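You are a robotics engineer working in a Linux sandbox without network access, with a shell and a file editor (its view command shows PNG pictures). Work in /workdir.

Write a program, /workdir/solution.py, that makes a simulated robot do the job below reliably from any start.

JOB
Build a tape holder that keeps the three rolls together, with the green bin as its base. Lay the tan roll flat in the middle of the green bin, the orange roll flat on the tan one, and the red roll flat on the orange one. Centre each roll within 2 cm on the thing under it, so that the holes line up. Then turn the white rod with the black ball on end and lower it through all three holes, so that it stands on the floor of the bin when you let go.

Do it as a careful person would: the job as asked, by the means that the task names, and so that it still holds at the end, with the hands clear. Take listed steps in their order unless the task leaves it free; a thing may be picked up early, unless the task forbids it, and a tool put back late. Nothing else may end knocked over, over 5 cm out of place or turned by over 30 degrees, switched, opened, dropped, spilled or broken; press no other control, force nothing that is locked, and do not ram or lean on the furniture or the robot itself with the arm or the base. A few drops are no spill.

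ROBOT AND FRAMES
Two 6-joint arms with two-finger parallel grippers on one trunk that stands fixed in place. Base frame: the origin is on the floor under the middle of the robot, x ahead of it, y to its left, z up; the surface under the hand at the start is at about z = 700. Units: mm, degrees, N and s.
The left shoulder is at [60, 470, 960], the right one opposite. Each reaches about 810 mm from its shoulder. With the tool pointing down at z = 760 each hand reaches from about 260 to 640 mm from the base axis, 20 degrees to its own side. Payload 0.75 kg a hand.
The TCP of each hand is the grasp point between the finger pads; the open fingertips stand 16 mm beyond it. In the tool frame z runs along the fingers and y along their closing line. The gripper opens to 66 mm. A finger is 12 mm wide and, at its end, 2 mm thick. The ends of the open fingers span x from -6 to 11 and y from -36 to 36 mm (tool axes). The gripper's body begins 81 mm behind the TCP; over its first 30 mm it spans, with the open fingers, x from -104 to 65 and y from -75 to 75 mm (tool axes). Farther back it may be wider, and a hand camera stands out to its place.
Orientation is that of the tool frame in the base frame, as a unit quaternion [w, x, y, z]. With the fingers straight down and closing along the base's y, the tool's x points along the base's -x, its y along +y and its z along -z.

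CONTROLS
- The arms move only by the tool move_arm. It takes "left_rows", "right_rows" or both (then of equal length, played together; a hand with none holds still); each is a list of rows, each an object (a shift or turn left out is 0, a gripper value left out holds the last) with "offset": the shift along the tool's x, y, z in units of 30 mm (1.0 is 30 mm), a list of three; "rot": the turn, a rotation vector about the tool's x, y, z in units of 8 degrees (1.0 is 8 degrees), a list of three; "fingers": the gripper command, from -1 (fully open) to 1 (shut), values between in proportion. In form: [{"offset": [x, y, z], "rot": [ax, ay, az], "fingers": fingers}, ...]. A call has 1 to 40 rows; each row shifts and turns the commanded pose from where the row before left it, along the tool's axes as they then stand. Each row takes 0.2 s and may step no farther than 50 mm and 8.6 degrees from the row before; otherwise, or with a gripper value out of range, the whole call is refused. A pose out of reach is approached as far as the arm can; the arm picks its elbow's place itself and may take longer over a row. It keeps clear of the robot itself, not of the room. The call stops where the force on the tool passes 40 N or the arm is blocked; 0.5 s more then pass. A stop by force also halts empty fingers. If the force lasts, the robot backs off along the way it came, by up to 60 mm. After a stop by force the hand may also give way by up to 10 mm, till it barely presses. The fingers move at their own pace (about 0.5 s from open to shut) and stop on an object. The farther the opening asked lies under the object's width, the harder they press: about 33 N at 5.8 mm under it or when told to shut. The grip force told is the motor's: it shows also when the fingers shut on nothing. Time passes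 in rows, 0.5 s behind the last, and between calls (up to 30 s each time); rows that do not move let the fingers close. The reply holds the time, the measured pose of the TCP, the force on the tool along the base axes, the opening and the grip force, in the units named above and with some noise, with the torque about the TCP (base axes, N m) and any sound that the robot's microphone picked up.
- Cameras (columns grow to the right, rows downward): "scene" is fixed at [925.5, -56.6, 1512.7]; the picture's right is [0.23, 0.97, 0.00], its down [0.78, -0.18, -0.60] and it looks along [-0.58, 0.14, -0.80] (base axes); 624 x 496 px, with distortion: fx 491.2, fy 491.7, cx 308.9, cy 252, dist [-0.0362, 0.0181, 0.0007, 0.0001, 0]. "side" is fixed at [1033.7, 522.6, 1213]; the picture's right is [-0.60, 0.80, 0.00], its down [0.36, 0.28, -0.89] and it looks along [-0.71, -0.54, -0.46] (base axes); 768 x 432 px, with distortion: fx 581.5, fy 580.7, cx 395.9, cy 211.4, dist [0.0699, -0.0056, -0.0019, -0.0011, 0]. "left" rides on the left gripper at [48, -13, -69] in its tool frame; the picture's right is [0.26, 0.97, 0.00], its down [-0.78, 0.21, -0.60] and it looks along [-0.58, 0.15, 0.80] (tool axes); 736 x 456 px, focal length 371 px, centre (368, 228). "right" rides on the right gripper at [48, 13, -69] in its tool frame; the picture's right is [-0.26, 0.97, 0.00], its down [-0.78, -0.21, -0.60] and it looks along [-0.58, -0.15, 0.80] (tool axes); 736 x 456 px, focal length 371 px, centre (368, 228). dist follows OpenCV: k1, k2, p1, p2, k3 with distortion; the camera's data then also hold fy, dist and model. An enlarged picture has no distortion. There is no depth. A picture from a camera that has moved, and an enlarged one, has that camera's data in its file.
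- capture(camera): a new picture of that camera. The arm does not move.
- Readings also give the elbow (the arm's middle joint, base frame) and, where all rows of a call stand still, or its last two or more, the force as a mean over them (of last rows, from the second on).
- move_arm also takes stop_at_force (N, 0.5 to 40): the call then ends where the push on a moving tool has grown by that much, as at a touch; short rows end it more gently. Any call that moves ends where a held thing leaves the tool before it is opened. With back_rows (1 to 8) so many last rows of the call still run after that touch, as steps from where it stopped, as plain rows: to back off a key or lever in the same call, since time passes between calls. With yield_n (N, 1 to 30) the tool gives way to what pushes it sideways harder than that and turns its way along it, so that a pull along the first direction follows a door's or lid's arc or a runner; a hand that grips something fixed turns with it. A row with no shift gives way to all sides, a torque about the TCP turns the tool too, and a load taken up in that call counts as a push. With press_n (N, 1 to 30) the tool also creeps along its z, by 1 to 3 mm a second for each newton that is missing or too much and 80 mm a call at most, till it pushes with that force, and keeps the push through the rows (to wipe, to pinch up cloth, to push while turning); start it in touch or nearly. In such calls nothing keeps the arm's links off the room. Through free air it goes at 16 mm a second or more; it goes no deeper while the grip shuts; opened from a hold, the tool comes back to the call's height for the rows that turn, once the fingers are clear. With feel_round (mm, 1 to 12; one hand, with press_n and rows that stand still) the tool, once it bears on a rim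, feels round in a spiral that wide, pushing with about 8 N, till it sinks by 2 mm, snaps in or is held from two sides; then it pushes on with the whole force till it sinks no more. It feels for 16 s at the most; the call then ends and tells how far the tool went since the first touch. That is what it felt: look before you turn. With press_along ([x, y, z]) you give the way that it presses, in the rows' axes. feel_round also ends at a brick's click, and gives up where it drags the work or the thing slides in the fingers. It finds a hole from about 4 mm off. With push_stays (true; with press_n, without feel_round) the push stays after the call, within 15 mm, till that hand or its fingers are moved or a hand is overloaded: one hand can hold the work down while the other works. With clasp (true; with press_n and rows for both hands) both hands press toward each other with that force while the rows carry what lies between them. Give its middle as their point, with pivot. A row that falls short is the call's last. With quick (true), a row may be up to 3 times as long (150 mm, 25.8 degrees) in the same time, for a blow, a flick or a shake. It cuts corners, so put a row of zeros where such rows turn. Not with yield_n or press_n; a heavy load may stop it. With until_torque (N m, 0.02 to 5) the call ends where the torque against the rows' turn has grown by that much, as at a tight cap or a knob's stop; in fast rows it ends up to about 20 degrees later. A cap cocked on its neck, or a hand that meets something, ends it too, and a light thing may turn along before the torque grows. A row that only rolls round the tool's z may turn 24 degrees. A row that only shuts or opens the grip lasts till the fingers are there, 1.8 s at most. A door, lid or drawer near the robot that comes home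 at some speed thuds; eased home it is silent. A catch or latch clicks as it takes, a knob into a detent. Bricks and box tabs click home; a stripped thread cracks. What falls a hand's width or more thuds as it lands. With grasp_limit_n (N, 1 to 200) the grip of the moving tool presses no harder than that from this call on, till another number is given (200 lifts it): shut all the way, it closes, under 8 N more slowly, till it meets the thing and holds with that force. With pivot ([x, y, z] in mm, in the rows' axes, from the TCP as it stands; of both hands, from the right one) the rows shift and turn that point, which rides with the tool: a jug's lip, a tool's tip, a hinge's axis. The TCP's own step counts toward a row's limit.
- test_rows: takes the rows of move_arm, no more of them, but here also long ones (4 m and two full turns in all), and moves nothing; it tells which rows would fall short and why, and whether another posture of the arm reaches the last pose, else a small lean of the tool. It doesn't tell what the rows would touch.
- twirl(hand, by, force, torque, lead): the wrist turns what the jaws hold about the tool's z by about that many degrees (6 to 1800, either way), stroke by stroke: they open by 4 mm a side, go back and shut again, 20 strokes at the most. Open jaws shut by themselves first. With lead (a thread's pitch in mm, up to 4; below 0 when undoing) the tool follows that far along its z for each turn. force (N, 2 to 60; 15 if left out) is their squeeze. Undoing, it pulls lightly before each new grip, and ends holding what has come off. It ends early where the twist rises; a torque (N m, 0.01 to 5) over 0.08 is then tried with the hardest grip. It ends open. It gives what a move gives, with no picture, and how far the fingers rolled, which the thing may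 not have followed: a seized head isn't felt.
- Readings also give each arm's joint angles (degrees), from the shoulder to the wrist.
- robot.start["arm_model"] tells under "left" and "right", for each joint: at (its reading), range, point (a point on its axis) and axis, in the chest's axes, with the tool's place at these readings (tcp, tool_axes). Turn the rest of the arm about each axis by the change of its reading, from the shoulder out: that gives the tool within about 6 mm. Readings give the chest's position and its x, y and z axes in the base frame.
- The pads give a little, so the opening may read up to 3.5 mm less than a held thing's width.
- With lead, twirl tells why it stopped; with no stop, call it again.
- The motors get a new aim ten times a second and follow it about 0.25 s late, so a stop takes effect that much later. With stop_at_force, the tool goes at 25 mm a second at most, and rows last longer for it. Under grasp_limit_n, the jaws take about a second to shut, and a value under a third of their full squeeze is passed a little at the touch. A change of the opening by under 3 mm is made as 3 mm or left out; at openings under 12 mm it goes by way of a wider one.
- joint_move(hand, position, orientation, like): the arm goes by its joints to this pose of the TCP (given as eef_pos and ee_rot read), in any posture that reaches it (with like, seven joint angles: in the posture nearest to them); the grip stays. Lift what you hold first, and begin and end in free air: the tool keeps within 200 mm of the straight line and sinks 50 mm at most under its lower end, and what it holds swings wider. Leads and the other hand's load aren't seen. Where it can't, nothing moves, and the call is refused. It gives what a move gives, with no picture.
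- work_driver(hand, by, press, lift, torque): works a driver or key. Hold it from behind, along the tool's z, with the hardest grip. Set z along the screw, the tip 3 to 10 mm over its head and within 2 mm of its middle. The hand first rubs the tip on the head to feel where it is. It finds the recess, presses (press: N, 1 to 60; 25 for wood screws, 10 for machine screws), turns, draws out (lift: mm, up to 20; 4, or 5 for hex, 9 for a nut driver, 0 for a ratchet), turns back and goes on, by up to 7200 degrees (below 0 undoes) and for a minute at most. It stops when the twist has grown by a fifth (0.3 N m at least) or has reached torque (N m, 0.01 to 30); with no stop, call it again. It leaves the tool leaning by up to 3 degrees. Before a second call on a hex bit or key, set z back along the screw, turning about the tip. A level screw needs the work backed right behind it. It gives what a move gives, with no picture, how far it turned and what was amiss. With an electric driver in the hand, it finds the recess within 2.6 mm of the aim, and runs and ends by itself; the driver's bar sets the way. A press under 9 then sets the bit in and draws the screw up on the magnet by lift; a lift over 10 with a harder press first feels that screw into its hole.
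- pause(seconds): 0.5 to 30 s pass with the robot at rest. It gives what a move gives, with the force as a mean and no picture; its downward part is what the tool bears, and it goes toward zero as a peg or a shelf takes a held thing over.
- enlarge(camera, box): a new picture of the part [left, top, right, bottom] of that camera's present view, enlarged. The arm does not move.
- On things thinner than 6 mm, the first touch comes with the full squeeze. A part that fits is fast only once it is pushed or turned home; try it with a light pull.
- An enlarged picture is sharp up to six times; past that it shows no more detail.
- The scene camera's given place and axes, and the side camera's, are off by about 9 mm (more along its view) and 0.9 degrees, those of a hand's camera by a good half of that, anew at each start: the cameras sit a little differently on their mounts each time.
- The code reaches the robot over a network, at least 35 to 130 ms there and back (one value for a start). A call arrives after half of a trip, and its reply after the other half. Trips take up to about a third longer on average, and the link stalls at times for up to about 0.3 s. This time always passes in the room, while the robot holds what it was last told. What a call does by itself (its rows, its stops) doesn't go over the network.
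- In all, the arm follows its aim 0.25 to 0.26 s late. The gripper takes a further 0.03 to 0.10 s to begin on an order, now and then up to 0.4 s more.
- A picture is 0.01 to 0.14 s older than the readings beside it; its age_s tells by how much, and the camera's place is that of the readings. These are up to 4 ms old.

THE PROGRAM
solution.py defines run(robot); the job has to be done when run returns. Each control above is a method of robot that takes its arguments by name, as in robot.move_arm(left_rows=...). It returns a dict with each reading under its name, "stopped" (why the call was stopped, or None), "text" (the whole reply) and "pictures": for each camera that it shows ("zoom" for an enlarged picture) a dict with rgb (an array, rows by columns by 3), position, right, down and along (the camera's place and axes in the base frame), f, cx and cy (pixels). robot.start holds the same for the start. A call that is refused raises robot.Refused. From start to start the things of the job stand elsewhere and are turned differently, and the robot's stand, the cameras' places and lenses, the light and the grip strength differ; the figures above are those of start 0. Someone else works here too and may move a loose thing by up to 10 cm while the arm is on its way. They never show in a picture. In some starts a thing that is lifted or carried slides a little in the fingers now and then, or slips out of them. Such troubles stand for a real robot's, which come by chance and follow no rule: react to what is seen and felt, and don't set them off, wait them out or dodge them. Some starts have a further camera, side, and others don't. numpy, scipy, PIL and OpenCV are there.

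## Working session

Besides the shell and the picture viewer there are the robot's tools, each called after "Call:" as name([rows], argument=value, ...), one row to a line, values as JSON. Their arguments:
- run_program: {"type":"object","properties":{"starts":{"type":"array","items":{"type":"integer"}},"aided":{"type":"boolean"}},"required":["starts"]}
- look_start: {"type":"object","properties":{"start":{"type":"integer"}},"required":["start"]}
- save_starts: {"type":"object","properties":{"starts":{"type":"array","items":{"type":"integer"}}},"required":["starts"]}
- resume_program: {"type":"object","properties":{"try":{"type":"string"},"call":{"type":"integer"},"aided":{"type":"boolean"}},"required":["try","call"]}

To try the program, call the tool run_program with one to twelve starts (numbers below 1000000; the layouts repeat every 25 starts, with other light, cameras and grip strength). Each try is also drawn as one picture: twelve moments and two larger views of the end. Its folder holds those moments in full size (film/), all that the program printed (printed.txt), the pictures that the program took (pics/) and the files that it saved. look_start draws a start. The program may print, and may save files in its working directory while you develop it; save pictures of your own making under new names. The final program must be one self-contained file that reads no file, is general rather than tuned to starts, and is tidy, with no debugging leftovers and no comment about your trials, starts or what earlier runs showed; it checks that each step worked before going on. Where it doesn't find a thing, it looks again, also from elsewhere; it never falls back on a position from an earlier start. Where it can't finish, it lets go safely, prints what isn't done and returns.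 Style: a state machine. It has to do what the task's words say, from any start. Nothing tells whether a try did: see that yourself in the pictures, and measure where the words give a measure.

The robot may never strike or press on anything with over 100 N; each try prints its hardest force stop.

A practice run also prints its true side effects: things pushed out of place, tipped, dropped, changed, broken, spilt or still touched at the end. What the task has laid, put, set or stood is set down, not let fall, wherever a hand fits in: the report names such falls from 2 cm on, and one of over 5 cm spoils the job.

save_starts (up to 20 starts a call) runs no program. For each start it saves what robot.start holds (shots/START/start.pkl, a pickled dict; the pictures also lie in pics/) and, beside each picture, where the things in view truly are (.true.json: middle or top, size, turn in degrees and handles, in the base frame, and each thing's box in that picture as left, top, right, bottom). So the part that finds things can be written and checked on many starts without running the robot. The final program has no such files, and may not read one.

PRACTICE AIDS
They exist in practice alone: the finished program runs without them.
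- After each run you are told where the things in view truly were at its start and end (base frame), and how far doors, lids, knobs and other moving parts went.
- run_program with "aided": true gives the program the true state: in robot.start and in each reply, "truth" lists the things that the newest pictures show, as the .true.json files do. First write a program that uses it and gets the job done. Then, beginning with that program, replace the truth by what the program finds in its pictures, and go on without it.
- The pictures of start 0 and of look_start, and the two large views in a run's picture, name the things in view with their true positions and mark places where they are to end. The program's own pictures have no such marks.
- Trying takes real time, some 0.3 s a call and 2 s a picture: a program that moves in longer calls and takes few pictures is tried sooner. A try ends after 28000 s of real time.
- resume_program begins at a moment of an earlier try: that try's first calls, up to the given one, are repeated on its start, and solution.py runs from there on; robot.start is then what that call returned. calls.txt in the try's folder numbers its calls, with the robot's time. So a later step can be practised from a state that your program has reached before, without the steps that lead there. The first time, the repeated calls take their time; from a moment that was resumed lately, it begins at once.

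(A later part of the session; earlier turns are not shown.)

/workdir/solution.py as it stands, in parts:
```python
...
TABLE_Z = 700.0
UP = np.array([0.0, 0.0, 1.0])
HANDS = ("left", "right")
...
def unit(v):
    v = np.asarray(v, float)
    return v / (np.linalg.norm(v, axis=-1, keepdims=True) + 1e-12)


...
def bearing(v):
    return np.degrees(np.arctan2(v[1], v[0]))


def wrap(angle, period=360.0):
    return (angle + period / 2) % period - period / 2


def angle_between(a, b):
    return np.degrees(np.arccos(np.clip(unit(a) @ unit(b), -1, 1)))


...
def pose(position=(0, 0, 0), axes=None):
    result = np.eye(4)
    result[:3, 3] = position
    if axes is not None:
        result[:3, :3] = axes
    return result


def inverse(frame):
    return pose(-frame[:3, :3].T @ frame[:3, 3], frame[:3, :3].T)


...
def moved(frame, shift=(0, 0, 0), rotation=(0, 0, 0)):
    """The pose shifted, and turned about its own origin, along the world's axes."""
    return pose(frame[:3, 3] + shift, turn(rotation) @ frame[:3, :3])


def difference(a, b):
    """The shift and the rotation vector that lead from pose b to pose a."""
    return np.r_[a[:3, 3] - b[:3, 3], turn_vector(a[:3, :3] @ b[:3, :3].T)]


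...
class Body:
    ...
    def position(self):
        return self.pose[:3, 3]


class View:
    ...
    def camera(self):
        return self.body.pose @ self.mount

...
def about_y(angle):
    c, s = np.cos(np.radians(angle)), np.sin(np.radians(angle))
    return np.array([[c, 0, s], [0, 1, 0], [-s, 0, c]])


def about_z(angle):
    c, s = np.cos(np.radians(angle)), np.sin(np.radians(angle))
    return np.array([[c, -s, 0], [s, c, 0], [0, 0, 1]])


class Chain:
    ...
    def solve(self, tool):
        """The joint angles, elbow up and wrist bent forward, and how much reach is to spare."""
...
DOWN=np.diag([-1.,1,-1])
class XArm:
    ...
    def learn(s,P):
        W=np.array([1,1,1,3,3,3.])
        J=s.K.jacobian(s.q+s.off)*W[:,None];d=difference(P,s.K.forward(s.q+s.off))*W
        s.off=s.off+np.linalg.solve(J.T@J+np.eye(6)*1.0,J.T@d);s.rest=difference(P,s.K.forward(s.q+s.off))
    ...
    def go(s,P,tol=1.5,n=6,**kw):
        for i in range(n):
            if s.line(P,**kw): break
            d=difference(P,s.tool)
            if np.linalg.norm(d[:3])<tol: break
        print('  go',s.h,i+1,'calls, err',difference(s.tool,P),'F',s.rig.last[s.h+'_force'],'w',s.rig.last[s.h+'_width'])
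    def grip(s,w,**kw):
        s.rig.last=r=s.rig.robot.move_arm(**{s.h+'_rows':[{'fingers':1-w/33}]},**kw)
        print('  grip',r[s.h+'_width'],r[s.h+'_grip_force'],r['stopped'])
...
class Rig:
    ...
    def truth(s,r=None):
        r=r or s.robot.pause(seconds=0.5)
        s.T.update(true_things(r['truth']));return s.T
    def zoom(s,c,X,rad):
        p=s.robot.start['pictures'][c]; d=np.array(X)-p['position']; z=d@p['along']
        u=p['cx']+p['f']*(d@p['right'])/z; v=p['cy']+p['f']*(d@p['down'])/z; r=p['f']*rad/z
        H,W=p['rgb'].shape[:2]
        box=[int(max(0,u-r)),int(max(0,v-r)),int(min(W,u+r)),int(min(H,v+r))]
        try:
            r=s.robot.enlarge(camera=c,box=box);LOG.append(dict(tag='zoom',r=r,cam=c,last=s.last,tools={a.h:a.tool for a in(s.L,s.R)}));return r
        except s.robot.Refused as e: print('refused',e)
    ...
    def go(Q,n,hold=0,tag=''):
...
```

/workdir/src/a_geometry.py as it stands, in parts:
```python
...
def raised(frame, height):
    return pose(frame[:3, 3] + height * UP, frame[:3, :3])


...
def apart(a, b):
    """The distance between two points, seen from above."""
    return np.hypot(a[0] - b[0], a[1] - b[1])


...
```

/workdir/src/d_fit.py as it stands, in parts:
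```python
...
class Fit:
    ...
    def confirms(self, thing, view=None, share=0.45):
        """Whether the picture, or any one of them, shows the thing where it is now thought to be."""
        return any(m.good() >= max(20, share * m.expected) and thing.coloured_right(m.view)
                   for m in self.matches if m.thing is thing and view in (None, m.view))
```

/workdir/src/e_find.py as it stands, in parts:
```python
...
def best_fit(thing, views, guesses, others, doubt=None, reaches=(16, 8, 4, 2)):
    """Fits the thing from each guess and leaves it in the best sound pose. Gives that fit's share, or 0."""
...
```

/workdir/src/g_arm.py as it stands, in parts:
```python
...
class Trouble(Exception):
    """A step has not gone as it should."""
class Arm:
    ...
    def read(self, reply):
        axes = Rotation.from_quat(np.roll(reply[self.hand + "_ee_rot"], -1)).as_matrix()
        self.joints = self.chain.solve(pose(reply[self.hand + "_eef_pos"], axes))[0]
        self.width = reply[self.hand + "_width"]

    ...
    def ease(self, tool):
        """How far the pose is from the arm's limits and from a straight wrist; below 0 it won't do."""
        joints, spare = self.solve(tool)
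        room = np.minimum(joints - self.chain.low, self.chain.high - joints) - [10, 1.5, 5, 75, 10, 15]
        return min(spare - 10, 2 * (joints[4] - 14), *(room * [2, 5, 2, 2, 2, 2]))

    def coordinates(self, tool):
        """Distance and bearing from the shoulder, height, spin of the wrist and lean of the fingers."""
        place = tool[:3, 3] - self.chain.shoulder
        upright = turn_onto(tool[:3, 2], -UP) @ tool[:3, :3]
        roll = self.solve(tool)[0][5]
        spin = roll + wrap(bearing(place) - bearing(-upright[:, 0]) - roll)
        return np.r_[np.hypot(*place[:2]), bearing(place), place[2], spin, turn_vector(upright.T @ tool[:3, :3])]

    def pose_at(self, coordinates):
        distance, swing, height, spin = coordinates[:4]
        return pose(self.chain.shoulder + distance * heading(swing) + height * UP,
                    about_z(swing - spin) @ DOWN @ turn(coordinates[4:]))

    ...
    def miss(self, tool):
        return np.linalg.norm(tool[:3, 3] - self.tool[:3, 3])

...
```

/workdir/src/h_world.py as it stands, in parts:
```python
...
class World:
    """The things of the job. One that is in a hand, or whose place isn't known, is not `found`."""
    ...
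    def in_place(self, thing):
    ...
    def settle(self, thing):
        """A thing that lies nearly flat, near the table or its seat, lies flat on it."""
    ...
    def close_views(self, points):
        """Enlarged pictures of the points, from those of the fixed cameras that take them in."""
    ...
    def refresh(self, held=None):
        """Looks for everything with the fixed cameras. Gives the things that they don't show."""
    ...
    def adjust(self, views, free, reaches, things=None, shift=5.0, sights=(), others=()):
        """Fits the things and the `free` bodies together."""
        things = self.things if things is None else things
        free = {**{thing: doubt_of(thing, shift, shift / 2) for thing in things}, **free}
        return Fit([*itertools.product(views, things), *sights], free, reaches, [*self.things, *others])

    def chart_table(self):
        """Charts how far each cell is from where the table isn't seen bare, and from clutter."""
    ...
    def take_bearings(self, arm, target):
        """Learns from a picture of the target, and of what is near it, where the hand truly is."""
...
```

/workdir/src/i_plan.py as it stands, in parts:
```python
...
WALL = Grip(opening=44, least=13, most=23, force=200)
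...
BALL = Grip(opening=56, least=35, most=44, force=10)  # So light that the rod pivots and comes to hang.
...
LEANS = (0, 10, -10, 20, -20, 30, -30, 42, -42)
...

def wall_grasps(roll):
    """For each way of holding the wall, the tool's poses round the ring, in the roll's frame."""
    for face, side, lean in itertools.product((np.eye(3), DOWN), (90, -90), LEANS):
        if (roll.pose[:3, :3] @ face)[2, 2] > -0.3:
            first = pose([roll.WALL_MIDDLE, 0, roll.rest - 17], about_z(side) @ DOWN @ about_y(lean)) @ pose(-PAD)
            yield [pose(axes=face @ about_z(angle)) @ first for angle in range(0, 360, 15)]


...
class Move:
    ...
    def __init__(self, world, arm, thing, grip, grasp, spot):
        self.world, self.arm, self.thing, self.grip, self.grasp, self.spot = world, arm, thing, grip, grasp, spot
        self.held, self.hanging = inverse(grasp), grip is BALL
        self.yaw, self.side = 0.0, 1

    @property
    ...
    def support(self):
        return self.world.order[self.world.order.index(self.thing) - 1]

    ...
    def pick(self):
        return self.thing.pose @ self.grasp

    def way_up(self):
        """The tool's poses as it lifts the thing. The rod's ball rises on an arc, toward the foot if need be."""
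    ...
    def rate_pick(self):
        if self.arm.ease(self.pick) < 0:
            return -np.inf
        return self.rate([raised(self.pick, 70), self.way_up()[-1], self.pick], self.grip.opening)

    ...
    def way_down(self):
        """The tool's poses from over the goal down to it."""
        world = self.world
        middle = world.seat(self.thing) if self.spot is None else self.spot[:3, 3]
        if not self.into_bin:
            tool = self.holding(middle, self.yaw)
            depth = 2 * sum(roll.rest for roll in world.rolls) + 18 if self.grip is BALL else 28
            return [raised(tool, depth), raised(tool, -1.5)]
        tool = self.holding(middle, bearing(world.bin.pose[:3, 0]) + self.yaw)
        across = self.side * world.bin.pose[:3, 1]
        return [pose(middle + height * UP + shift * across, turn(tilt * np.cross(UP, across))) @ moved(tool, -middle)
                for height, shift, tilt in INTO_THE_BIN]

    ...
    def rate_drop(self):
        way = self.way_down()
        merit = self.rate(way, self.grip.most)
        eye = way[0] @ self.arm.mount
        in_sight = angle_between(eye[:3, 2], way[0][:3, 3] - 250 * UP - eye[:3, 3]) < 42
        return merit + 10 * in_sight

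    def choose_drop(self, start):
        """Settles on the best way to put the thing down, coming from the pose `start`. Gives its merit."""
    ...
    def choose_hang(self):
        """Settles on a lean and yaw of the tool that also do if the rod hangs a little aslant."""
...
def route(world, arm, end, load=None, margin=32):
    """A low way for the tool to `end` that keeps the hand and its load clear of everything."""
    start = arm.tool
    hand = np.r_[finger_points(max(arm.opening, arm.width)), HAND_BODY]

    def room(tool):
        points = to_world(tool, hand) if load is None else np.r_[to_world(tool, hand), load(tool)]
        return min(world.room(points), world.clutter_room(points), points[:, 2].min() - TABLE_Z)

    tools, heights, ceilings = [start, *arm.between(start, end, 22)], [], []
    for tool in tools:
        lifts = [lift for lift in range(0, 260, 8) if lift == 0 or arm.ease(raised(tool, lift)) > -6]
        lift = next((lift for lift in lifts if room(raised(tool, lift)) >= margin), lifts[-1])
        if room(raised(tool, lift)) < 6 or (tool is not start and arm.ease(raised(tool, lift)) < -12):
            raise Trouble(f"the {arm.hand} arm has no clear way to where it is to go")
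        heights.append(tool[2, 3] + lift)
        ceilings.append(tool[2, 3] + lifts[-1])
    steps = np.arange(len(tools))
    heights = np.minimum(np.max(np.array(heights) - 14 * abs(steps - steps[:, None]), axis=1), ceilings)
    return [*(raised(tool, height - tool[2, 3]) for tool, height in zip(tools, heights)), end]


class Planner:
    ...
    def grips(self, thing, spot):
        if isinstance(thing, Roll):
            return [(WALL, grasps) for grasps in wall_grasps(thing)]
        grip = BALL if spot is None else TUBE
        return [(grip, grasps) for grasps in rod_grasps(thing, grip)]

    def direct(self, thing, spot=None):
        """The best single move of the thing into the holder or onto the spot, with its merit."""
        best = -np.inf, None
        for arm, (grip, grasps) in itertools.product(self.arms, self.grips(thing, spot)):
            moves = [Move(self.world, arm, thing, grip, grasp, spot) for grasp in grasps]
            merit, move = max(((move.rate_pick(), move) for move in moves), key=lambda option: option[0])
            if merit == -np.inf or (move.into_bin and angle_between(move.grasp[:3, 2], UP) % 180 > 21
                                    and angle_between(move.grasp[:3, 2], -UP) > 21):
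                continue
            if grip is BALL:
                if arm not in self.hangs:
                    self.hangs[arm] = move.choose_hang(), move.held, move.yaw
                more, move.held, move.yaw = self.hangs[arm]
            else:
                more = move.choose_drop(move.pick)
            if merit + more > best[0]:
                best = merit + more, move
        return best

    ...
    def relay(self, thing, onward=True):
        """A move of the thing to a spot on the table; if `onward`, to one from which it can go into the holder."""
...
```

```bash
cd /workdir && python3 - <<'E'
p='src/i_plan.py';s=open(p).read()
s=s.replace('''def wall_grasps(roll):
    """For each way of holding the wall, the tool's poses round the ring, in the roll's frame."""
    for face, side, lean in itertools.product((np.eye(3), DOWN), (90, -90), LEANS):''','''def wall_grasps(roll, leans):
    """For each way of holding the wall, the tool's poses round the ring, in the roll's frame."""
    for face, side, lean in itertools.product((np.eye(3), DOWN), (90, -90), leans):''')
s=s.replace('''            return [(WALL, grasps) for grasps in wall_grasps(thing)]''','''            snug = spot is None and thing is self.world.rolls[0]
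            return [(WALL, grasps) for grasps in wall_grasps(thing, LEANS[:5] if snug else LEANS)]''')
s=s.replace('''            if merit == -np.inf or (move.into_bin and angle_between(move.grasp[:3, 2], UP) % 180 > 21
                                    and angle_between(move.grasp[:3, 2], -UP) > 21):
''','''            if merit == -np.inf:
''')
s=s.replace('''            depth = 2 * sum(roll.rest for roll in world.rolls) + 18 if self.grip is BALL else 28
            return [raised(tool, depth), raised(tool, -1.5)]
''','''            return [raised(tool, height) for height in ((164, 110, -1.5) if self.grip is BALL else (30, 10, -1.5))]
''')
s=s.replace('''    """A low way for the tool to `end` that keeps the hand and its load clear of everything."""''','''    """A low way for the tool to a pose over `end` that keeps the hand and its load clear of everything."""''')
s=s.replace('''    return [*(raised(tool, height - tool[2, 3]) for tool, height in zip(tools, heights)), end]''','''    return [raised(tool, height - tool[2, 3]) for tool, height in zip(tools, heights)]''')
s=s.replace("        self.yaw, self.side = 0.0, 1\n","        self.yaw, self.side, self.setbacks = 0.0, 1, 0\n")
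s+='''

def parking_poses(world, arm):
    """Poses near the shoulder, first those in which the arm hides least of the table."""
    outward = np.sign(arm.chain.shoulder[1])
    table = np.array(list(itertools.product(range(320, 640, 75), range(-400, 401, 80), [TABLE_Z + 40])), float)

    def hiding(tool):
        elbow, wrist, _ = arm.chain.links(arm.solve(tool)[0])
        links = np.r_[np.linspace(elbow, wrist, 6), np.linspace(wrist, tool[:3, 3], 5)]
        total = 0.0
        for view in world.views.values():
            eye = view.camera[:3, 3]
            off = np.linalg.norm(np.cross(unit(table - eye)[:, None], links - eye), axis=-1).min(1)
            total += np.exp(-(off / 110) ** 2).sum()
        return total + 0.01 * abs(arm.coordinates(tool)[1])

    return sorted((arm.pose_at([270, outward * swing, 1000 - arm.chain.shoulder[2] * 0, 0, 0, 0, 0])
                   for swing in (-5, 20, 45, 70)), key=hiding)
'''
s=s.replace("1000 - arm.chain.shoulder[2] * 0","40")
open(p,'w').write(s)

p='src/h_world.py';s=open(p).read()
s+='''
    def measure(self, arm, thing, held):
        """Sees how the thing now sits in the fingers. Gives that and the picture."""
        view, tool = arm.view(), arm.tool
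        guesses = [tool @ pose(axes=about_y(angle)) @ held for angle in (0, 12, -12, 25, -25)]
        for some in (guesses[:1], guesses):
            share = best_fit(thing, [view], some, (), [6, 6, 6, 6, 6, 6], (10, 6, 3, 1.5))
            if share > 0.7:
                break
        if not share:
            raise Trouble(f"the {thing.name} isn't seen in the fingers")
        return inverse(tool) @ thing.pose, view

    def relate(self, arm, thing, held):
        """Sees how the held thing sits in the fingers and where it is among the others. Gives the former."""
        held, view = self.measure(arm, thing, held)
        view.body, view.mount = thing, inverse(held) @ arm.mount
        near = [other for other in self.things if apart(other.position, thing.position) < 120]
        close = self.close_views(np.vstack([other.points for other in (thing, *near)]))
        free = {thing: [6, 6, 4, 1.5, 1.5, 1.5], **{zoom.body: [3, 3, 3, 0.05, 0.05, 0.05] for zoom in close}}
        fit = self.adjust([view, *close], free, (12, 6, 3, 1.5), shift=2.0, others=[thing],
                          sights=[(zoom, thing) for zoom in close])
        if near and not any(fit.confirms(other, share=0.35) for other in near):
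            raise Trouble(f"what is under the {thing.name} isn't seen where it was")
        arm.learn(thing.pose @ inverse(held))
        return held

    def inspect(self, arm, thing):
        """Takes a close look at a thing that the hand has just let go."""
        view, close = arm.view(), self.close_views(thing.points)
        free = {thing: [6] * 6, view.body: [3, 3, 2, 1, 1, 1], **{zoom.body: [2, 2, 2, 0.05, 0.05, 0.05] for zoom in close}}
        thing.found = self.adjust([view, *close], free, (12, 6, 3, 1.5), shift=2.0).confirms(thing)
        self.settle(thing)
'''
open(p,'w').write(s)
E
cat > src/j_job.py <<'E'

# ---------------------------------------------------------------- the job

class State(enum.Enum):
    SURVEY = "park the arms and find the things"
    PLAN = "choose the next move"
    APPROACH = "bring the open hand over the thing"
    GRASP = "take hold of it"
    LIFT = "lift it; the rod turns on end"
    CARRY = "bring it over its goal"
    ALIGN = "line it up with its goal"
    LOWER = "set it down"
    RELEASE = "let go and look at it"
    RECOVER = "get back to where the job can go on"
    GIVE_UP = "let go safely and tell what isn't done"
    DONE = "stop"


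class Job:
    MOST_TROUBLES, MOST_STEPS = 16, 260
    # The roll has ten flats. How much thicker its wall is in the fingers, by the angle from a flat.
    FLAT_WIDTH, OFF_FLAT, THICKER = 15.8, (0, 2, 4, 8, 13, 18), (0, 0.1, 0.4, 1.5, 2.3, 2.7)

    def __init__(self, robot):
        self.robot, self.world = robot, World(robot)
        self.arms = [Arm(robot, hand) for hand in HANDS]
        self.parking = {arm: parking_poses(self.world, arm) for arm in self.arms}
        self.move, self.holding, self.troubles = None, False, 0

    def run(self):
        state = State.SURVEY
        for step in itertools.count():
            try:
                state = getattr(self, state.name.lower())()
            except (Trouble, self.robot.Refused) as trouble:
                print(f"Trouble in {state.name}: {trouble}")
                self.troubles += 1
                state = State.RECOVER
            if state is State.DONE:
                return
            if self.troubles > self.MOST_TROUBLES or step > self.MOST_STEPS:
                state = State.GIVE_UP

    def park(self, arm):
        place = self.parking[arm][0]
        if arm.miss(place) > 40:
            arm.opening = arm.OPEN
            arm.go(*route(self.world, arm, place))

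    def survey(self):
        for arm in self.arms:
            self.park(arm)
        for thing in self.world.refresh():
            thing.found = False
        self.world.chart_table()
        return State.PLAN

    def plan(self):
        world = self.world
        if len(world.holder) == len(world.order):
            print("The tape holder is built.")
            return State.DONE
        thing = world.order[len(world.holder)]
        if not thing.found:
            raise Trouble(f"the {thing.name} isn't found")
        planner = Planner(world, self.arms)
        self.move = planner.direct(thing)[1] or planner.relay(thing)[1]
        if self.move is None:
            raise Trouble(f"no hand can get at the {thing.name}")
        return State.APPROACH

    def approach(self):
        world, move, arm, thing = self.world, self.move, self.move.arm, self.move.thing
        for other in self.arms:
            if other is not arm:
                self.park(other)
        planned, arm.opening = thing.position, move.grip.opening
        arm.go(*route(world, arm, raised(move.pick, 90 if arm.sighted else 110)))
        world.refresh()
        if apart(thing.position, planned) < 12:
            world.take_bearings(arm, thing)
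        if apart(thing.position, planned) >= 12 or min(move.rate_pick(), move.rate_drop()) == -np.inf:
            return State.PLAN
        arm.go(raised(move.pick, 45), step=15)
        world.take_bearings(arm, thing)
        return State.GRASP

    def grasp(self):
        move, arm = self.move, self.move.arm
        if apart(arm.tool[:3, 3], move.pick[:3, 3]) > 4:
            arm.settle(raised(move.pick, 45), 3)
        arm.go(move.pick, step=10)
        self.world.take_bearings(arm, move.thing)
        if not arm.settle(move.pick, 2.0) and arm.miss(move.pick) > 5:
            raise Trouble(f"the fingers don't get round the {move.thing.name}")
        self.close()
        if move.into_bin:
            self.find_flat()
        return State.LIFT

    def close(self):
        self.move.arm.grip(0, self.move.grip.force)
        self.check_grip()

    def check_grip(self):
        move = self.move
        if not move.grip.least < move.arm.width < move.grip.most:
            raise Trouble(f"the fingers are {move.arm.width} mm apart and don't hold the {move.thing.name}")

    def find_flat(self):
        """Shifts the grip round the ring to where the wall is thinnest in the fingers."""
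        move, arm = self.move, self.move.arm
        first, angle, widths = move.grasp, 0.0, {}
        while True:
            widths[angle] = arm.width
            flats = angle + np.arange(-18, 18, 0.5)
            errors = np.array([width - self.FLAT_WIDTH - np.interp(abs(wrap(at - flats, 36)), self.OFF_FLAT, self.THICKER)
                               for at, width in widths.items()])
            flat = flats[np.argmin(np.sum(errors ** 2, axis=0) + 1e-4 * abs(flats))]
            if abs(flat - angle) < 3 or len(widths) > 4:
                return
            angle, move.grasp = flat, pose(axes=about_z(flat)) @ first
            arm.grip(arm.width + 16)
            arm.go(move.pick, step=8)
            arm.settle(move.pick, 2.5)
            self.close()

    def lift(self):
        move = self.move
        way = move.way_up()
        move.held = move.held if move.hanging else inverse(move.grasp)
        move.thing.found, self.holding = False, True
        move.arm.go(*way, step=12)
        self.check_grip()
        if not move.hanging:
            move.held = self.world.measure(move.arm, move.thing, move.held)[0]
        return State.CARRY

    def carry(self):
        world, move, arm = self.world, self.move, self.move.arm
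        if (move.choose_hang() if move.hanging else move.choose_drop(arm.tool)) == -np.inf:
            raise Trouble(f"the {move.thing.name} can't be put down as it is held")
        goal = move.way_down()[0]
        arm.go(*route(world, arm, goal, move.load))
        self.check_grip()
        world.refresh(held=move.thing)
        if move.spot is None and not world.in_place(move.support):
            raise Trouble(f"the {move.support.name} is out of place")
        return State.ALIGN if apart(move.way_down()[0][:3, 3], goal[:3, 3]) < 15 else State.CARRY

    def observe(self):
        move = self.move
        self.check_grip()
        move.held = self.world.relate(move.arm, move.thing, move.held)

    def align(self):
        move, arm = self.move, self.move.arm
        if move.hanging:
            move.hanging = False
            arm.grip(0)
        for _ in range(5):
            self.observe()
            if move.rate_drop() == -np.inf:
                return State.CARRY
            hover = move.way_down()[0]
            error = difference(hover, arm.tool)
            if np.hypot(*error[:2]) < 6 and -14 < error[2] < 4 and np.linalg.norm(error[3:]) < 2.5:
                return State.LOWER
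            arm.go(raised(hover, max(-error[2], 0) / 2), hover, step=10)
        raise Trouble(f"the {move.thing.name} can't be lined up")

    def lower(self):
        move, arm, thing = self.move, self.move.arm, self.move.thing
        for stage, leeway in ((slice(1, -1), 8), (slice(-1, None), 6)):
            way = move.way_down()[stage]
            aim = way[-1] @ move.held
            arm.go(*way, step=6)
            if arm.tool[2, 3] > way[-1][2, 3] + 2.5:
                arm.go(way[-1])
            self.observe()
            if thing.position[2] > aim[2, 3] + leeway or angle_between(thing.axis, aim[:3, :3] @ thing.AXIS) > 6:
                raise Trouble(f"the {thing.name} doesn't go down")
        return State.RELEASE

    def release(self):
        move, arm = self.move, self.move.arm
        arm.grip(arm.width + (11 if move.into_bin else 18))
        move.thing.found, self.holding = True, False
        arm.go(raised(arm.tool, 55), step=10)
        self.world.inspect(arm, move.thing)
        return State.SURVEY

    def recover(self):
        move = self.move
        if move is None:
            return State.SURVEY
        arm = move.arm
        if self.holding and move.grip.least < arm.width < move.grip.most:
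            move.setbacks += 1
            arm.go(raised(arm.tool, 40), step=10)
            if not move.hanging:
                move.held = self.world.measure(arm, move.thing, move.held)[0]
            return State.CARRY
        self.holding, self.move = False, None
        arm.grip(move.grip.opening)
        arm.go(raised(arm.tool, 50), step=10)
        return State.SURVEY

    def give_up(self):
        print("Not done:", ", ".join(thing.name for thing in self.world.order[len(self.world.holder):]))
        return State.DONE


def run(robot):
    Job(robot).run()
E
cat > dev/diag.py <<'E'


# ================= development hook (not part of the program)
import pickle, time, traceback
np.set_printoptions(precision=1,suppress=True,linewidth=200)
_NAMES={'tape roll':'tan roll','marking tape roll':'orange roll','warning tape roll':'red roll','parts bin':'green bin','downrod':'rod'}
NOSIDE=False
class _Rec:
    def __init__(s,robot):
        s._r=robot;s.log=[];s.truth={};s.Refused=robot.Refused;s.start=robot.start;s.note(robot.start);s.n=0
        if NOSIDE: s.start=dict(s.start,pictures={k:v for k,v in s.start['pictures'].items() if k!='side'})
        s.log.append(('start',None,s.strip(s.start)))
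    def strip(s,r):
        r=dict(r)
        if r.get('pictures'): r['pictures']={k:{a:b for a,b in p.items() if a!='rgb'} for k,p in r['pictures'].items()}
        return r
    def note(s,r):
        for t in r.get('truth') or []:
            if t['name'] in _NAMES: s.truth[_NAMES[t['name']]]=t
    def __getattr__(s,name):
        f=getattr(s._r,name)
        def call(**kw):
            try: r=f(**kw)
            except s.Refused as e:
                s.log.append((name,kw,('refused',str(e))));raise
            s.n+=1;s.note(r);s.log.append((name,kw,s.strip(r)));s.last=r
            if r.get('stopped'): print('   stopped:',r['text'][:60].replace('\n',' '),r['stopped'])
            if 'sound' in r.get('text',''): print('   SOUND',[l for l in r['text'].split('\n') if 'sound' in l])
            return r
        return call
def _report(job,rec,name,res):
    W=job.world;m=job.move;out=f'[{rec.n:3d}] {name:8s}->{res:8s}'
    def mid(t): return t.position+(30*UP if t is W.bin else 0)
    T=rec.truth;g=np.zeros(3)
    if 'green bin' in T and W.bin.found: g=np.array(T['green bin']['centre'])-mid(W.bin)
    if name=='survey':
        out+=f' gauge{g[:2]}'
        for t in W.order:
            out+=f' {t.name.split()[0]}'+(f'{(mid(t)+g-T[t.name]["centre"]) if t.name in T else mid(t)}' if t.found else ' MISSING')
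        out+=f' holder {len(W.holder)}'
    elif m is not None:
        a=m.arm;t=m.thing
        if name=='plan':
            c=a.coordinates(m.pick);d=a.coordinates(m.way_down()[-1])
            out+=f' {t.name} {a.hand} {"spot "+str(m.spot[:2,3]) if m.spot is not None else ""} pick{c[[0,3,4,5]].round()} drop{d[[0,3,4,5]].round()}'
        else:
            out+=f' w{a.width} tool{a.tool[:3,3]+g}'
            if name in('approach',): out+=f' off{a.offsets} rem{a.remainder[:3]}'
            if t.name in T:
                tt=T[t.name];out+=f' true{tt["centre"]} tilt{tt["tilt"]} est-true{t.position+g-tt["centre"]} tilt{t.tilt:.1f}'
                if isinstance(t,Roll) and name=='grasp': out+=f' phase{wrap(bearing(a.tool[:3,1])-tt["yaw"]-18,36):.1f}'
                if name in('align','lower','release') and 'green bin' in T: out+=f' inbin{(np.array(tt["centre"])-T["green bin"]["centre"])@about_z(T["green bin"]["yaw"])} ph{wrap(tt["yaw"]-T["green bin"]["yaw"],36)}'
            if job.holding: out+=f' held{m.held[:3,3]} ax{m.held[:3,:3]@t.AXIS*57.3}'
    print(out)
_run=run
def run(robot):
    rec=_Rec(robot);t0=time.process_time()
    for st in State:
        name=st.name.lower()
        if hasattr(Job,name) and not hasattr(getattr(Job,name),'wrapped'):
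            def wrap_(f,name):
                def g(self):
                    res='TROUBLE'
                    try:
                        r=f(self);res=r.name;return r
                    finally:
                        try: _report(self,self.robot,name,res)
                        except Exception as e: print('report failed',repr(e))
                g.wrapped=True;return g
            setattr(Job,name,wrap_(getattr(Job,name),name))
    if not hasattr(Job.close,'wrapped'):
        _close=Job.close
        def close(self):
            try: _close(self)
            finally:
                m=self.move;T=self.robot.truth.get(m.thing.name)
                if m.into_bin and T: print(f'      probe w{m.arm.width} phase{wrap(bearing(m.arm.tool[:3,1])-T["yaw"]-18,36):.1f}')
        close.wrapped=True;Job.close=close
    try: _run(rec)
    except Exception: traceback.print_exc();print(traceback.format_exc())
    finally:
        print('cpu %.0f s'%(time.process_time()-t0))
        if not getattr(robot,'replay',False): pickle.dump(rec.log,open('log.pkl','wb'))
E
cat > dev/build.sh <<'E'
#!/bin/bash
cd /workdir; cat src/*.py > solution.py
if [ "$1" != "final" ]; then cat dev/diag.py >> solution.py; fi
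if [ "$1" = "noside" ]; then sed -i 's/^NOSIDE=False/NOSIDE=True/' solution.py; fi
python3 -m py_compile solution.py && wc -l solution.py
E
chmod +x dev/build.sh; dev/build.sh
```

```text
1641 solution.py
```

Call:
run_program(starts=[0], aided=true)

```text
start 0: the program ran to its end; ended at 142 s after 129 calls; force stops 0; side effects: cup tape is still touched; cup tape doesn't lie flat; picture: runs/009_start0/film.png
truly, at the start (base frame, mm): tape roll middle [399.0, 306.0, 724.0], turned 146.0 degrees; first green parts bin top [425.0, 69.0, 706.0], turned 160.0 degrees; marking tape roll middle [349.0, -123.0, 725.0], turned 112.0 degrees; warning tape roll middle [617.0, -86.0, 724.0], turned 74.0 degrees; downrod middle [574.0, 274.0, 721.0], turned -132.0 degrees; parts bin middle [425.0, 69.0, 730.0], turned 160.0 degrees
truly, at the end (base frame, mm): tape roll middle [428.0, 74.0, 730.0], turned 125.0 degrees; first green parts bin top [427.0, 72.0, 706.0], turned 160.0 degrees; marking tape roll middle [432.0, 72.0, 782.0], turned 178.0 degrees; warning tape roll middle [468.0, -183.0, 1231.0], turned 75.0 degrees; downrod middle [574.0, 274.0, 721.0], turned -132.0 degrees
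t17.3 held[-2.2 45.  11.9] ax[ 11.    1.2 -56.2]
[119] carry   ->TROUBLE  w18.4 tool[ 500.9 -119.6 1142.7] true[547.0, -130.0, 1126.0] tilt18 est-true[-3.2 -2.6  4.2] tilt17.3 held[-2.2 45.  11.9] ax[ 11.    1.2 -56.2]
Trouble in CARRY: the red roll can't be put down as it is held
[121] recover ->CARRY    w18.4 tool[ 484.9 -130.  1173.5] true[532.0, -140.0, 1167.0] tilt20 est-true[-4.1 -3.3 -5.6] tilt17.9 held[-2.4 44.9 12. ] ax[ 11.2   1.2 -56.2]
[121] carry   ->TROUBLE  w18.4 tool[ 484.9 -130.  1173.5] true[532.0, -140.0, 1167.0] tilt20 est-true[-4.1 -3.3 -5.6] tilt17.9 held[-2.4 44.9 12. ] ax[ 11.2   1.2 -56.2]
Trouble in CARRY: the red roll can't be put down as it is held
[123] recover ->CARRY    w18.4 tool[ 468.  -140.5 1191.6] true[516.0, -150.0, 1179.0] tilt19 est-true[-5.  -3.4  0.1] tilt17.3 held[-2.4 44.9 12.1] ax[ 11.2   1.3 -56.2]
[123] carry   ->TROUBLE  w18.4 tool[ 468.  -140.5 1191.6] true[516.0, -150.0, 1179.0] tilt19 est-true[-5.  -3.4  0.1] tilt17.3 held[-2.4 44.9 12.1] ax[ 11.2   1.3 -56.2]
Trouble in CARRY: the red roll can't be put down as it is held
[125] recover ->CARRY    w18.4 tool[ 453.8 -150.1 1206.5] true[501.0, -160.0, 1190.0] tilt18 est-true[-3.9 -1.6  5.8] tilt21.3 held[ 0.1 44.7 11. ] ax[  6.7   2.  -56.9]
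[125] carry   ->TROUBLE  w18.4 tool[ 453.8 -150.1 1206.5] true[501.0, -160.0, 1190.0] tilt18 est-true[-3.9 -1.6  5.8] tilt21.3 held[ 0.1 44.7 11. ] ax[  6.7   2.  -56.9]
Trouble in CARRY: the red roll can't be put down as it is held
[127] recover ->CARRY    w17.8 tool[ 437.1 -161.4 1226.2] true[485.0, -171.0, 1211.0] tilt19 est-true[-4.9 -3.2  3.2] tilt18.9 held[-1.8 44.9 11.5] ax[  8.9   0.3 -56.6]
[127] carry   ->TROUBLE  w17.8 tool[ 437.1 -161.4 1226.2] true[485.0, -171.0, 1211.0] tilt19 est-true[-4.9 -3.2  3.2] tilt18.9 held[-1.8 44.9 11.5] ax[  8.9   0.3 -56.6]
Trouble in CARRY: the red roll can't be put down as it is held
[129] recover ->CARRY    w17.8 tool[ 419.2 -172.6 1247. ] true[468.0, -183.0, 1231.0] tilt19 est-true[-5.8 -2.8  4.2] tilt18.9 held[-1.9 45.  11.5] ax[  9.2  -0.  -56.6]
[129] carry   ->TROUBLE  w17.8 tool[ 419.2 -172.6 1247. ] true[468.0, -183.0, 1231.0] tilt19 est-true[-5.8 -2.8  4.2] tilt18.9 held[-1.9 45.  11.5] ax[  9.2  -0.  -56.6]
Trouble in CARRY: the red roll can't be put down as it is held
Not done: red roll, rod
[129] give_up ->DONE     w17.8 tool[ 419.2 -172.6 1247. ] true[468.0, -183.0, 1231.0] tilt19 est-true[-5.8 -2.8  4.2] tilt18.9 held[-1.9 45.  11.5] ax[  9.2  -0.  -56.6]
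cpu 22 s
```

```bash
cd /workdir && head -60 runs/009_start0/printed.txt | cut -c1-260; wc -l src/*.py
```

```text
[  4] survey  ->PLAN     gauge[-3.6  4.8] green[0. 0. 0.] tan[-1.1 -0.9  0. ] orange[ 0.6 -0.3 -0. ] red[0.2 0.6 0. ] rod[-0.8  0.5 -0. ] holder 1
[  4] plan    ->APPROACH tan roll left  pick[417.  50.   0. -10.] drop[581.  48.   0. -10.]
[ 10] approach->GRASP    w44.0 tool[441.1 315.8 774.7] off[-1.3 -0.3  0.9  3.5 -2.  -0.4] rem[-0.1 -0.1 -0. ] true[399.0, 306.0, 724.0] tilt0 est-true[-1.  -0.4  0. ] tilt0.0
      probe w15.7 phase-0.7
[ 13] grasp   ->LIFT     w15.7 tool[443.  318.1 732.4] true[402.0, 307.0, 724.0] tilt0 est-true[-4.  -1.4  0. ] tilt0.0 phase-0.7
[ 15] lift    ->CARRY    w15.7 tool[439.5 318.3 763.6] true[398.0, 308.0, 756.0] tilt1 est-true[-0.9 -1.1 -1.1] tilt0.8 held[  4.5 -43.8   8.3] ax[-10.2  -0.5 -56.4]
[ 18] carry   ->ALIGN    w15.7 tool[468.1  65.4 834.6] true[425.0, 72.0, 828.0] tilt7 est-true[-28.3 234.6 -73.1] tilt0.8 held[  4.5 -43.8   8.3] ax[-10.2  -0.5 -56.4]
[ 25] align   ->LOWER    w15.7 tool[467.8  64.8 810.6] true[424.0, 69.0, 804.0] tilt8 est-true[-0.2 -0.1 -0.1] tilt8.1 inbin[ 0.9  0.3 74. ] ph0.0 held[  4.6 -43.7   8.3] ax[-10.3  -0.6 -56.4]
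[ 33] lower   ->RELEASE  w15.7 tool[470.9  69.9 738.9] true[427.0, 75.0, 730.0] tilt0 est-true[ 0.  -0.9  0.2] tilt0.2 inbin[ 1.  -2.8  0. ] ph1.0 held[  4.2 -44.    8.2] ax[ -9.8  -0.  -56.5]
[ 38] release ->SURVEY   w26.7 tool[471.6  69.4 795.5] true[428.0, 74.0, 730.0] tilt0 est-true[-0.7  0.5  0.3] tilt0.0 inbin[-0.3 -2.2  0. ] ph1.0
[ 41] survey  ->PLAN     gauge[-3.1 -1.1] green[0. 0. 0.] tan[-1.   0.   0.3] orange[ 0.6 -0.4 -0. ] red[0.1 0.4 0. ] rod[-1.6  0.6  0. ] holder 2
[ 41] plan    ->APPROACH orange roll left  pick[629. 140.   0.  30.] drop[497.  88.  -0.  30.]
[ 48] approach->GRASP    w43.7 tool[363.3 -79.1 776.1] off[-0.6  0.2 -0.   2.7 -2.   2. ] rem[0.2 0.  0. ] true[349.0, -123.0, 725.0] tilt0 est-true[ 0.4 -0.5  0. ] tilt0.0
[ 54] grasp   ->LIFT     w21.9 tool[363.4 -82.8 734. ] true[341.0, -120.0, 725.0] tilt0 est-true[ 8.4 -3.5  0. ] tilt0.0 phase16.3
[ 56] lift    ->CARRY    w19.4 tool[360.1 -75.6 750. ] true[341.0, -114.0, 739.0] tilt3 est-true[ 0.3 -0.4  0. ] tilt2.2 held[-7.4 43.3  7.3] ax[ 26.5   0.4 -50.8]
[ 59] carry   ->ALIGN    w19.4 tool[399.1 105.4 830.2] true[427.0, 75.0, 824.0] tilt1 est-true[ -85.3 -189.5  -85. ] tilt2.2 held[-7.4 43.3  7.3] ax[ 26.5   0.4 -50.8]
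[ 66] align   ->LOWER    w19.4 tool[398.5 107.1 818.7] true[427.0, 75.0, 808.0] tilt0 est-true[ 0.2 -0.6  1.2] tilt0.3 inbin[ 1.  -2.8 78. ] ph16.0 held[-7.4 43.3  7.4] ax[ 26.3   0.4 -50.9]
[ 75] lower   ->RELEASE  w18.9 tool[399.3 106.2 791.1] true[430.0, 74.0, 783.0] tilt5 est-true[-1.1  0.1  0.1] tilt4.3 inbin[-2.1 -2.9 53. ] ph-18.0 held[-5.4 43.5  7.1] ax[ 23.   -0.5 -52.5]
[ 80] release ->SURVEY   w37.0 tool[399.9 106.9 839.4] true[432.0, 72.0, 782.0] tilt3 est-true[-0.7  0.4 -2.7] tilt0.0 inbin[-4.7 -1.7 52. ] ph-18.0
[ 83] survey  ->PLAN     gauge[-2.9 -1.4] green[0. 0. 0.] tan[-0.8  0.   0.3] orange[-2.3 -1.2 -2.7] red[0.2 0.4 0. ] rod[-1.9  0.7  0. ] holder 3
[ 83] plan    ->APPROACH red roll right  pick[656. 153.   0.  30.] drop[632. 149.  -0.  30.]
[ 89] approach->GRASP    w44.0 tool[573.9 -70.7 775.2] off[-1.1  1.6 -3.4  2.3  3.4  0.9] rem[1.  0.8 0.1] true[617.0, -86.0, 724.0] tilt0 est-true[-0.3 -0.6  0. ] tilt0.0
[ 95] grasp   ->LIFT     w21.9 tool[575.4 -75.  730.5] true[611.0, -94.0, 724.0] tilt0 est-true[5.9 7.2 0. ] tilt0.0 phase1.8
[ 97] lift    ->CARRY    w19.2 tool[568.6 -76.6 748. ] true[609.0, -91.0, 735.0] tilt12 est-true[ 1.3 -1.3  3.4] tilt12.5 held[-3.6 44.8  8.1] ax[ 15.3  -1.1 -55.2]
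[ 97] carry   ->TROUBLE  w19.2 tool[568.6 -76.6 748. ] true[609.0, -91.0, 735.0] tilt12 est-true[ 1.3 -1.3  3.4] tilt12.5 held[-3.6 44.8  8.1] ax[ 15.3  -1.1 -55.2]
Trouble in CARRY: the red roll can't be put down as it is held
[ 99] recover ->CARRY    w19.2 tool[567.5 -76.6 788. ] true[608.0, -91.0, 774.0] tilt13 est-true[ 1.1 -1.2  3.8] tilt12.8 held[-3.9 44.6  8.6] ax[ 15.3  -0.8 -55.2]
[ 99] carry   ->TROUBLE  w19.2 tool[567.5 -76.6 788. ] true[608.0, -91.0, 774.0] tilt13 est-true[ 1.1 -1.2  3.8] tilt12.8 held[-3.9 44.6  8.6] ax[ 15.3  -0.8 -55.2]
Trouble in CARRY: the red roll can't be put down as it is held
[101] recover ->CARRY    w19.2 tool[568.5 -76.1 827.5] true[609.0, -90.0, 813.0] tilt13 est-true[ 1.  -1.7  3.8] tilt12.8 held[-3.9 44.5  9. ] ax[ 15.2  -0.5 -55.2]
[101] carry   ->TROUBLE  w19.2 tool[568.5 -76.1 827.5] true[609.0, -90.0, 813.0] tilt13 est-true[ 1.  -1.7  3.8] tilt12.8 held[-3.9 44.5  9. ] ax[ 15.2  -0.5 -55.2]
Trouble in CARRY: the red roll can't be put down as it is held
[103] recover ->CARRY    w18.6 tool[567.7 -76.7 867.3] true[611.0, -88.0, 852.0] tilt18 est-true[-0.1 -2.5  3.2] tilt16.1 held[-2.6 45.5 11.3] ax[ 12.   -0.1 -56. ]
[103] carry   ->TROUBLE  w18.6 tool[567.7 -76.7 867.3] true[611.0, -88.0, 852.0] tilt18 est-true[-0.1 -2.5  3.2] tilt16.1 held[-2.6 45.5 11.3] ax[ 12.   -0.1 -56. ]
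Trouble in CARRY: the red roll can't be put down as it is held
[105] recover ->CARRY    w18.6 tool[567.9 -76.5 906.7] true[612.0, -88.0, 891.0] tilt18 est-true[-1.1 -2.1  3.4] tilt16.5 held[-2.5 45.2 11.7] ax[ 11.4   0.6 -56.2]
[105] carry   ->TROUBLE  w18.6 tool[567.9 -76.5 906.7] true[612.0, -88.0, 891.0] tilt18 est-true[-1.1 -2.1  3.4] tilt16.5 held[-2.5 45.2 11.7] ax[ 11.4   0.6 -56.2]
Trouble in CARRY: the red roll can't be put down as it is held
[107] recover ->CARRY    w18.4 tool[567.6 -77.8 949.8] true[612.0, -88.0, 935.0] tilt18 est-true[-1.4 -3.2  2.5] tilt17.0 held[-2.4 45.1 11.8] ax[ 11.2   1.  -56.2]
[107] carry   ->TROUBLE  w18.4 tool[567.6 -77.8 949.8] true[612.0, -88.0, 935.0] tilt18 est-true[-1.4 -3.2  2.5] tilt17.0 held[-2.4 45.1 11.8] ax[ 11.2   1.  -56.2]
Trouble in CARRY: the red roll can't be put down as it is held
[109] recover ->CARRY    w18.4 tool[567.4 -77.2 991.8] true[613.0, -87.0, 977.0] tilt18 est-true[-2.6 -3.4  2.6] tilt17.3 held[-2.3 45.  11.9] ax[ 11.1   1.1 -56.2]
[109] carry   ->TROUBLE  w18.4 tool[567.4 -77.2 991.8] true[613.0, -87.0, 977.0] tilt18 est-true[-2.6 -3.4  2.6] tilt17.3 held[-2.3 45.  11.9] ax[ 11.1   1.1 -56.2]
Trouble in CARRY: the red roll can't be put down as it is held
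[111] recover ->CARRY    w18.4 tool[ 557.9  -82.7 1027.2] true[604.0, -93.0, 1011.0] tilt18 est-true[-3.1 -3.1  4.1] tilt17.4 held[-2.3 45.  11.9] ax[ 11.1   1.2 -56.2]
[111] carry   ->TROUBLE  w18.4 tool[ 557.9  -82.7 1027.2] true[604.0, -93.0, 1011.0] tilt18 est-true[-3.1 -3.1  4.1] tilt17.4 held[-2.3 45.  11.9] ax[ 11.1   1.2 -56.2]
Trouble in CARRY: the red roll can't be put down as it is held
[113] recover ->CARRY    w18.4 tool[ 545.4  -91.9 1065.9] true[591.0, -102.0, 1050.0] tilt19 est-true[-2.3 -2.9  4.2] tilt18.0 held[-2.3 45.  11.9] ax[ 11.1   1.1 -56.2]
[113] carry   ->TROUBLE  w18.4 tool[ 545.4  -91.9 1065.9] true[591.0, -102.0, 1050.0] tilt19 est-true[-2.3 -2.9  4.2] tilt18.0 held[-2.3 45.  11.9] ax[ 11.1   1.1 -56.2]
Trouble in CARRY: the red roll can't be put down as it is held
[115] recover ->CARRY    w18.4 tool[ 532.6 -100.2 1083.9] true[578.0, -110.0, 1068.0] tilt18 est-true[-2.5 -3.4  3.4] tilt17.0 held[-2.3 45.  11.9] ax[ 11.    1.2 -56.2]
[115] carry   ->TROUBLE  w18.4 tool[ 532.6 -100.2 1083.9] true[578.0, -110.0, 1068.0] tilt18 est-true[-2.5 -3.4  3.4] tilt17.0 held[-2.3 45.  11.9] ax[ 11.    1.2 -56.2]
Trouble in CARRY: the red roll can't be put down as it is held
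[117] recover ->CARRY    w18.4 tool[ 517.4 -109.6 1119.6] true[564.0, -120.0, 1103.0] tilt18 est-true[-3.5 -2.8  4.6] tilt17.6 held[-2.3 44.9 12. ] ax[ 11.1   1.2 -56.2]
[117] carry   ->TROUBLE  w18.4 tool[ 517.4 -109.6 1119.6] true[564.0, -120.0, 1103.0] tilt18 est-true[-3.5 -2.8  4.6] tilt17.6 held[-2.3 44.9 12. ] ax[ 11.1   1.2 -56.2]
Trouble in CARRY: the red roll can't be put down as it is held
[119] recover ->CARRY    w18.4 tool[ 500.9 -119.6 1142.7] true[547.0, -130.0, 1126.0] tilt18 est-true[-3.2 -2.6  4.2] tilt17.3 held[-2.2 45.  11.9] ax[ 11.    1.2 -56.2]
[119] carry   ->TROUBLE  w18.4 tool[ 500.9 -119.6 1142.7] true[547.0, -130.0, 1126.0] tilt18 est-true[-3.2 -2.6  4.2] tilt17.3 held[-2.2 45.  11.9] ax[ 11.    1.2 -56.2]
Trouble in CARRY: the red roll can't be put down as it is held
[121] recover ->CARRY    w18.4 tool[ 484.9 -130.  1173.5] true[532.0, -140.0, 1167.0] tilt20 est-true[-4.1 -3.3 -5.6] tilt17.9 held[-2.4 44.9 12. ] ax[ 11.2   1.2 -56.2]
  114 src/a_geometry.py
  107 src/b_views.py
  263 src/c_things.py
  144 src/d_fit.py
   69 src/e_find.py
   47 src/f_chain.py
  127 src/g_arm.py
  211 src/h_world.py
  261 src/i_plan.py
  215 src/j_job.py
 1558 total
```

View /workdir/runs/009_start0/film.png

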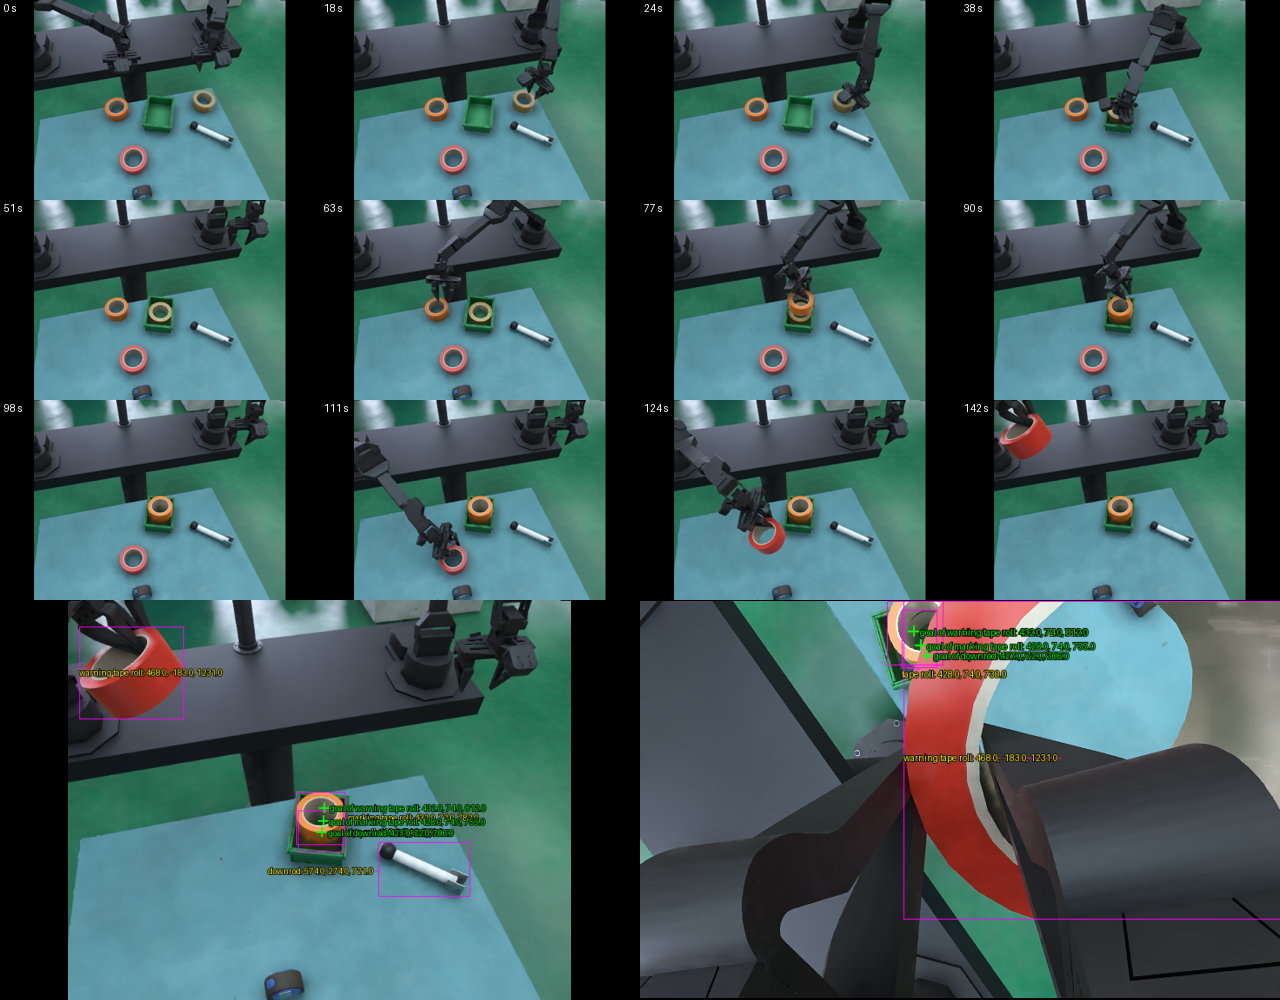

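```bash
cd /workdir && cat > dev/exp_lean.py <<'E'

def run(robot):
    rec=_Rec(robot);job=Job(rec);job.survey();job.plan();
    while job.approach() is State.PLAN: job.plan()
    W=job.world;m=job.move;a=m.arm;t=m.thing
    g=np.array(rec.truth[t.name]['centre'])-t.position;g[2]=0
    def truth():
        T=rec.truth[t.name];return np.array(T['centre'])-g,T['yaw'],T['tilt']
    home=truth()[0]
    y0=bearing(m.pick[:3,3]-t.position)
    for lean,depth in ((0,17),(0,10),(10,17),(10,10),(20,17),(20,10),(20,4),(30,10),(30,4),(30,0)):
        out=f'lean {lean} depth {depth}:'
        for ph in (0,4,8,12,18,-12,-8,-4):
            c,yaw,tilt=truth()
            b=y0+wrap(yaw+18+ph-y0,36)
            best=None
            for side in (90,-90):
              for sg in (1,-1):
                P=pose([c[0],c[1],724],about_z(b))@pose([44.6,0,24-depth],about_z(side)@DOWN@about_y(sg*lean))@pose(-PAD)
                e=a.ease(P)-abs(a.coordinates(P)[3]-a.coordinates(a.tool)[3])*.3
                if best is None or e>best[0]: best=e,P
            P=best[1]
            try:
                a.grip(40);a.go(P,step=12);a.settle(P,1.5);a.grip(0);w=a.width
                c2,yaw2,tilt2=truth()
                out+=f'\n   ph{ph:3d} w{w:.1f} moved{np.linalg.norm(c2-c):.0f} turned{wrap(yaw2-yaw):.0f} tilt{tilt2} ph2 {wrap(bearing(a.tool[:3,1])-yaw2-18,36):.0f}'
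                if ph in(0,8,18):
                    T0=a.tool;a.go(raised(T0,30),step=12);w1=a.width;t1=truth()[2]
                    a.go(moved(T0,[25,-25,30]),moved(T0,[-25,25,30]),raised(T0,30));a.read(rec.pause(seconds=6))
                    out+=f' | lifted w{w1:.1f} tilt{t1} later w{a.width:.1f} tilt{truth()[2]}'
                    a.go(moved(T0,(home-c2)*[1,1,0]+[0,0,8]),moved(T0,(home-c2)*[1,1,0]-[0,0,1]),step=8);a.grip(40)
            except Trouble as e: out+=f' TROUBLE {e}'
        print(out)
E
dev/build.sh; cat dev/exp_lean.py >> solution.py
```

```text
1641 solution.py
```

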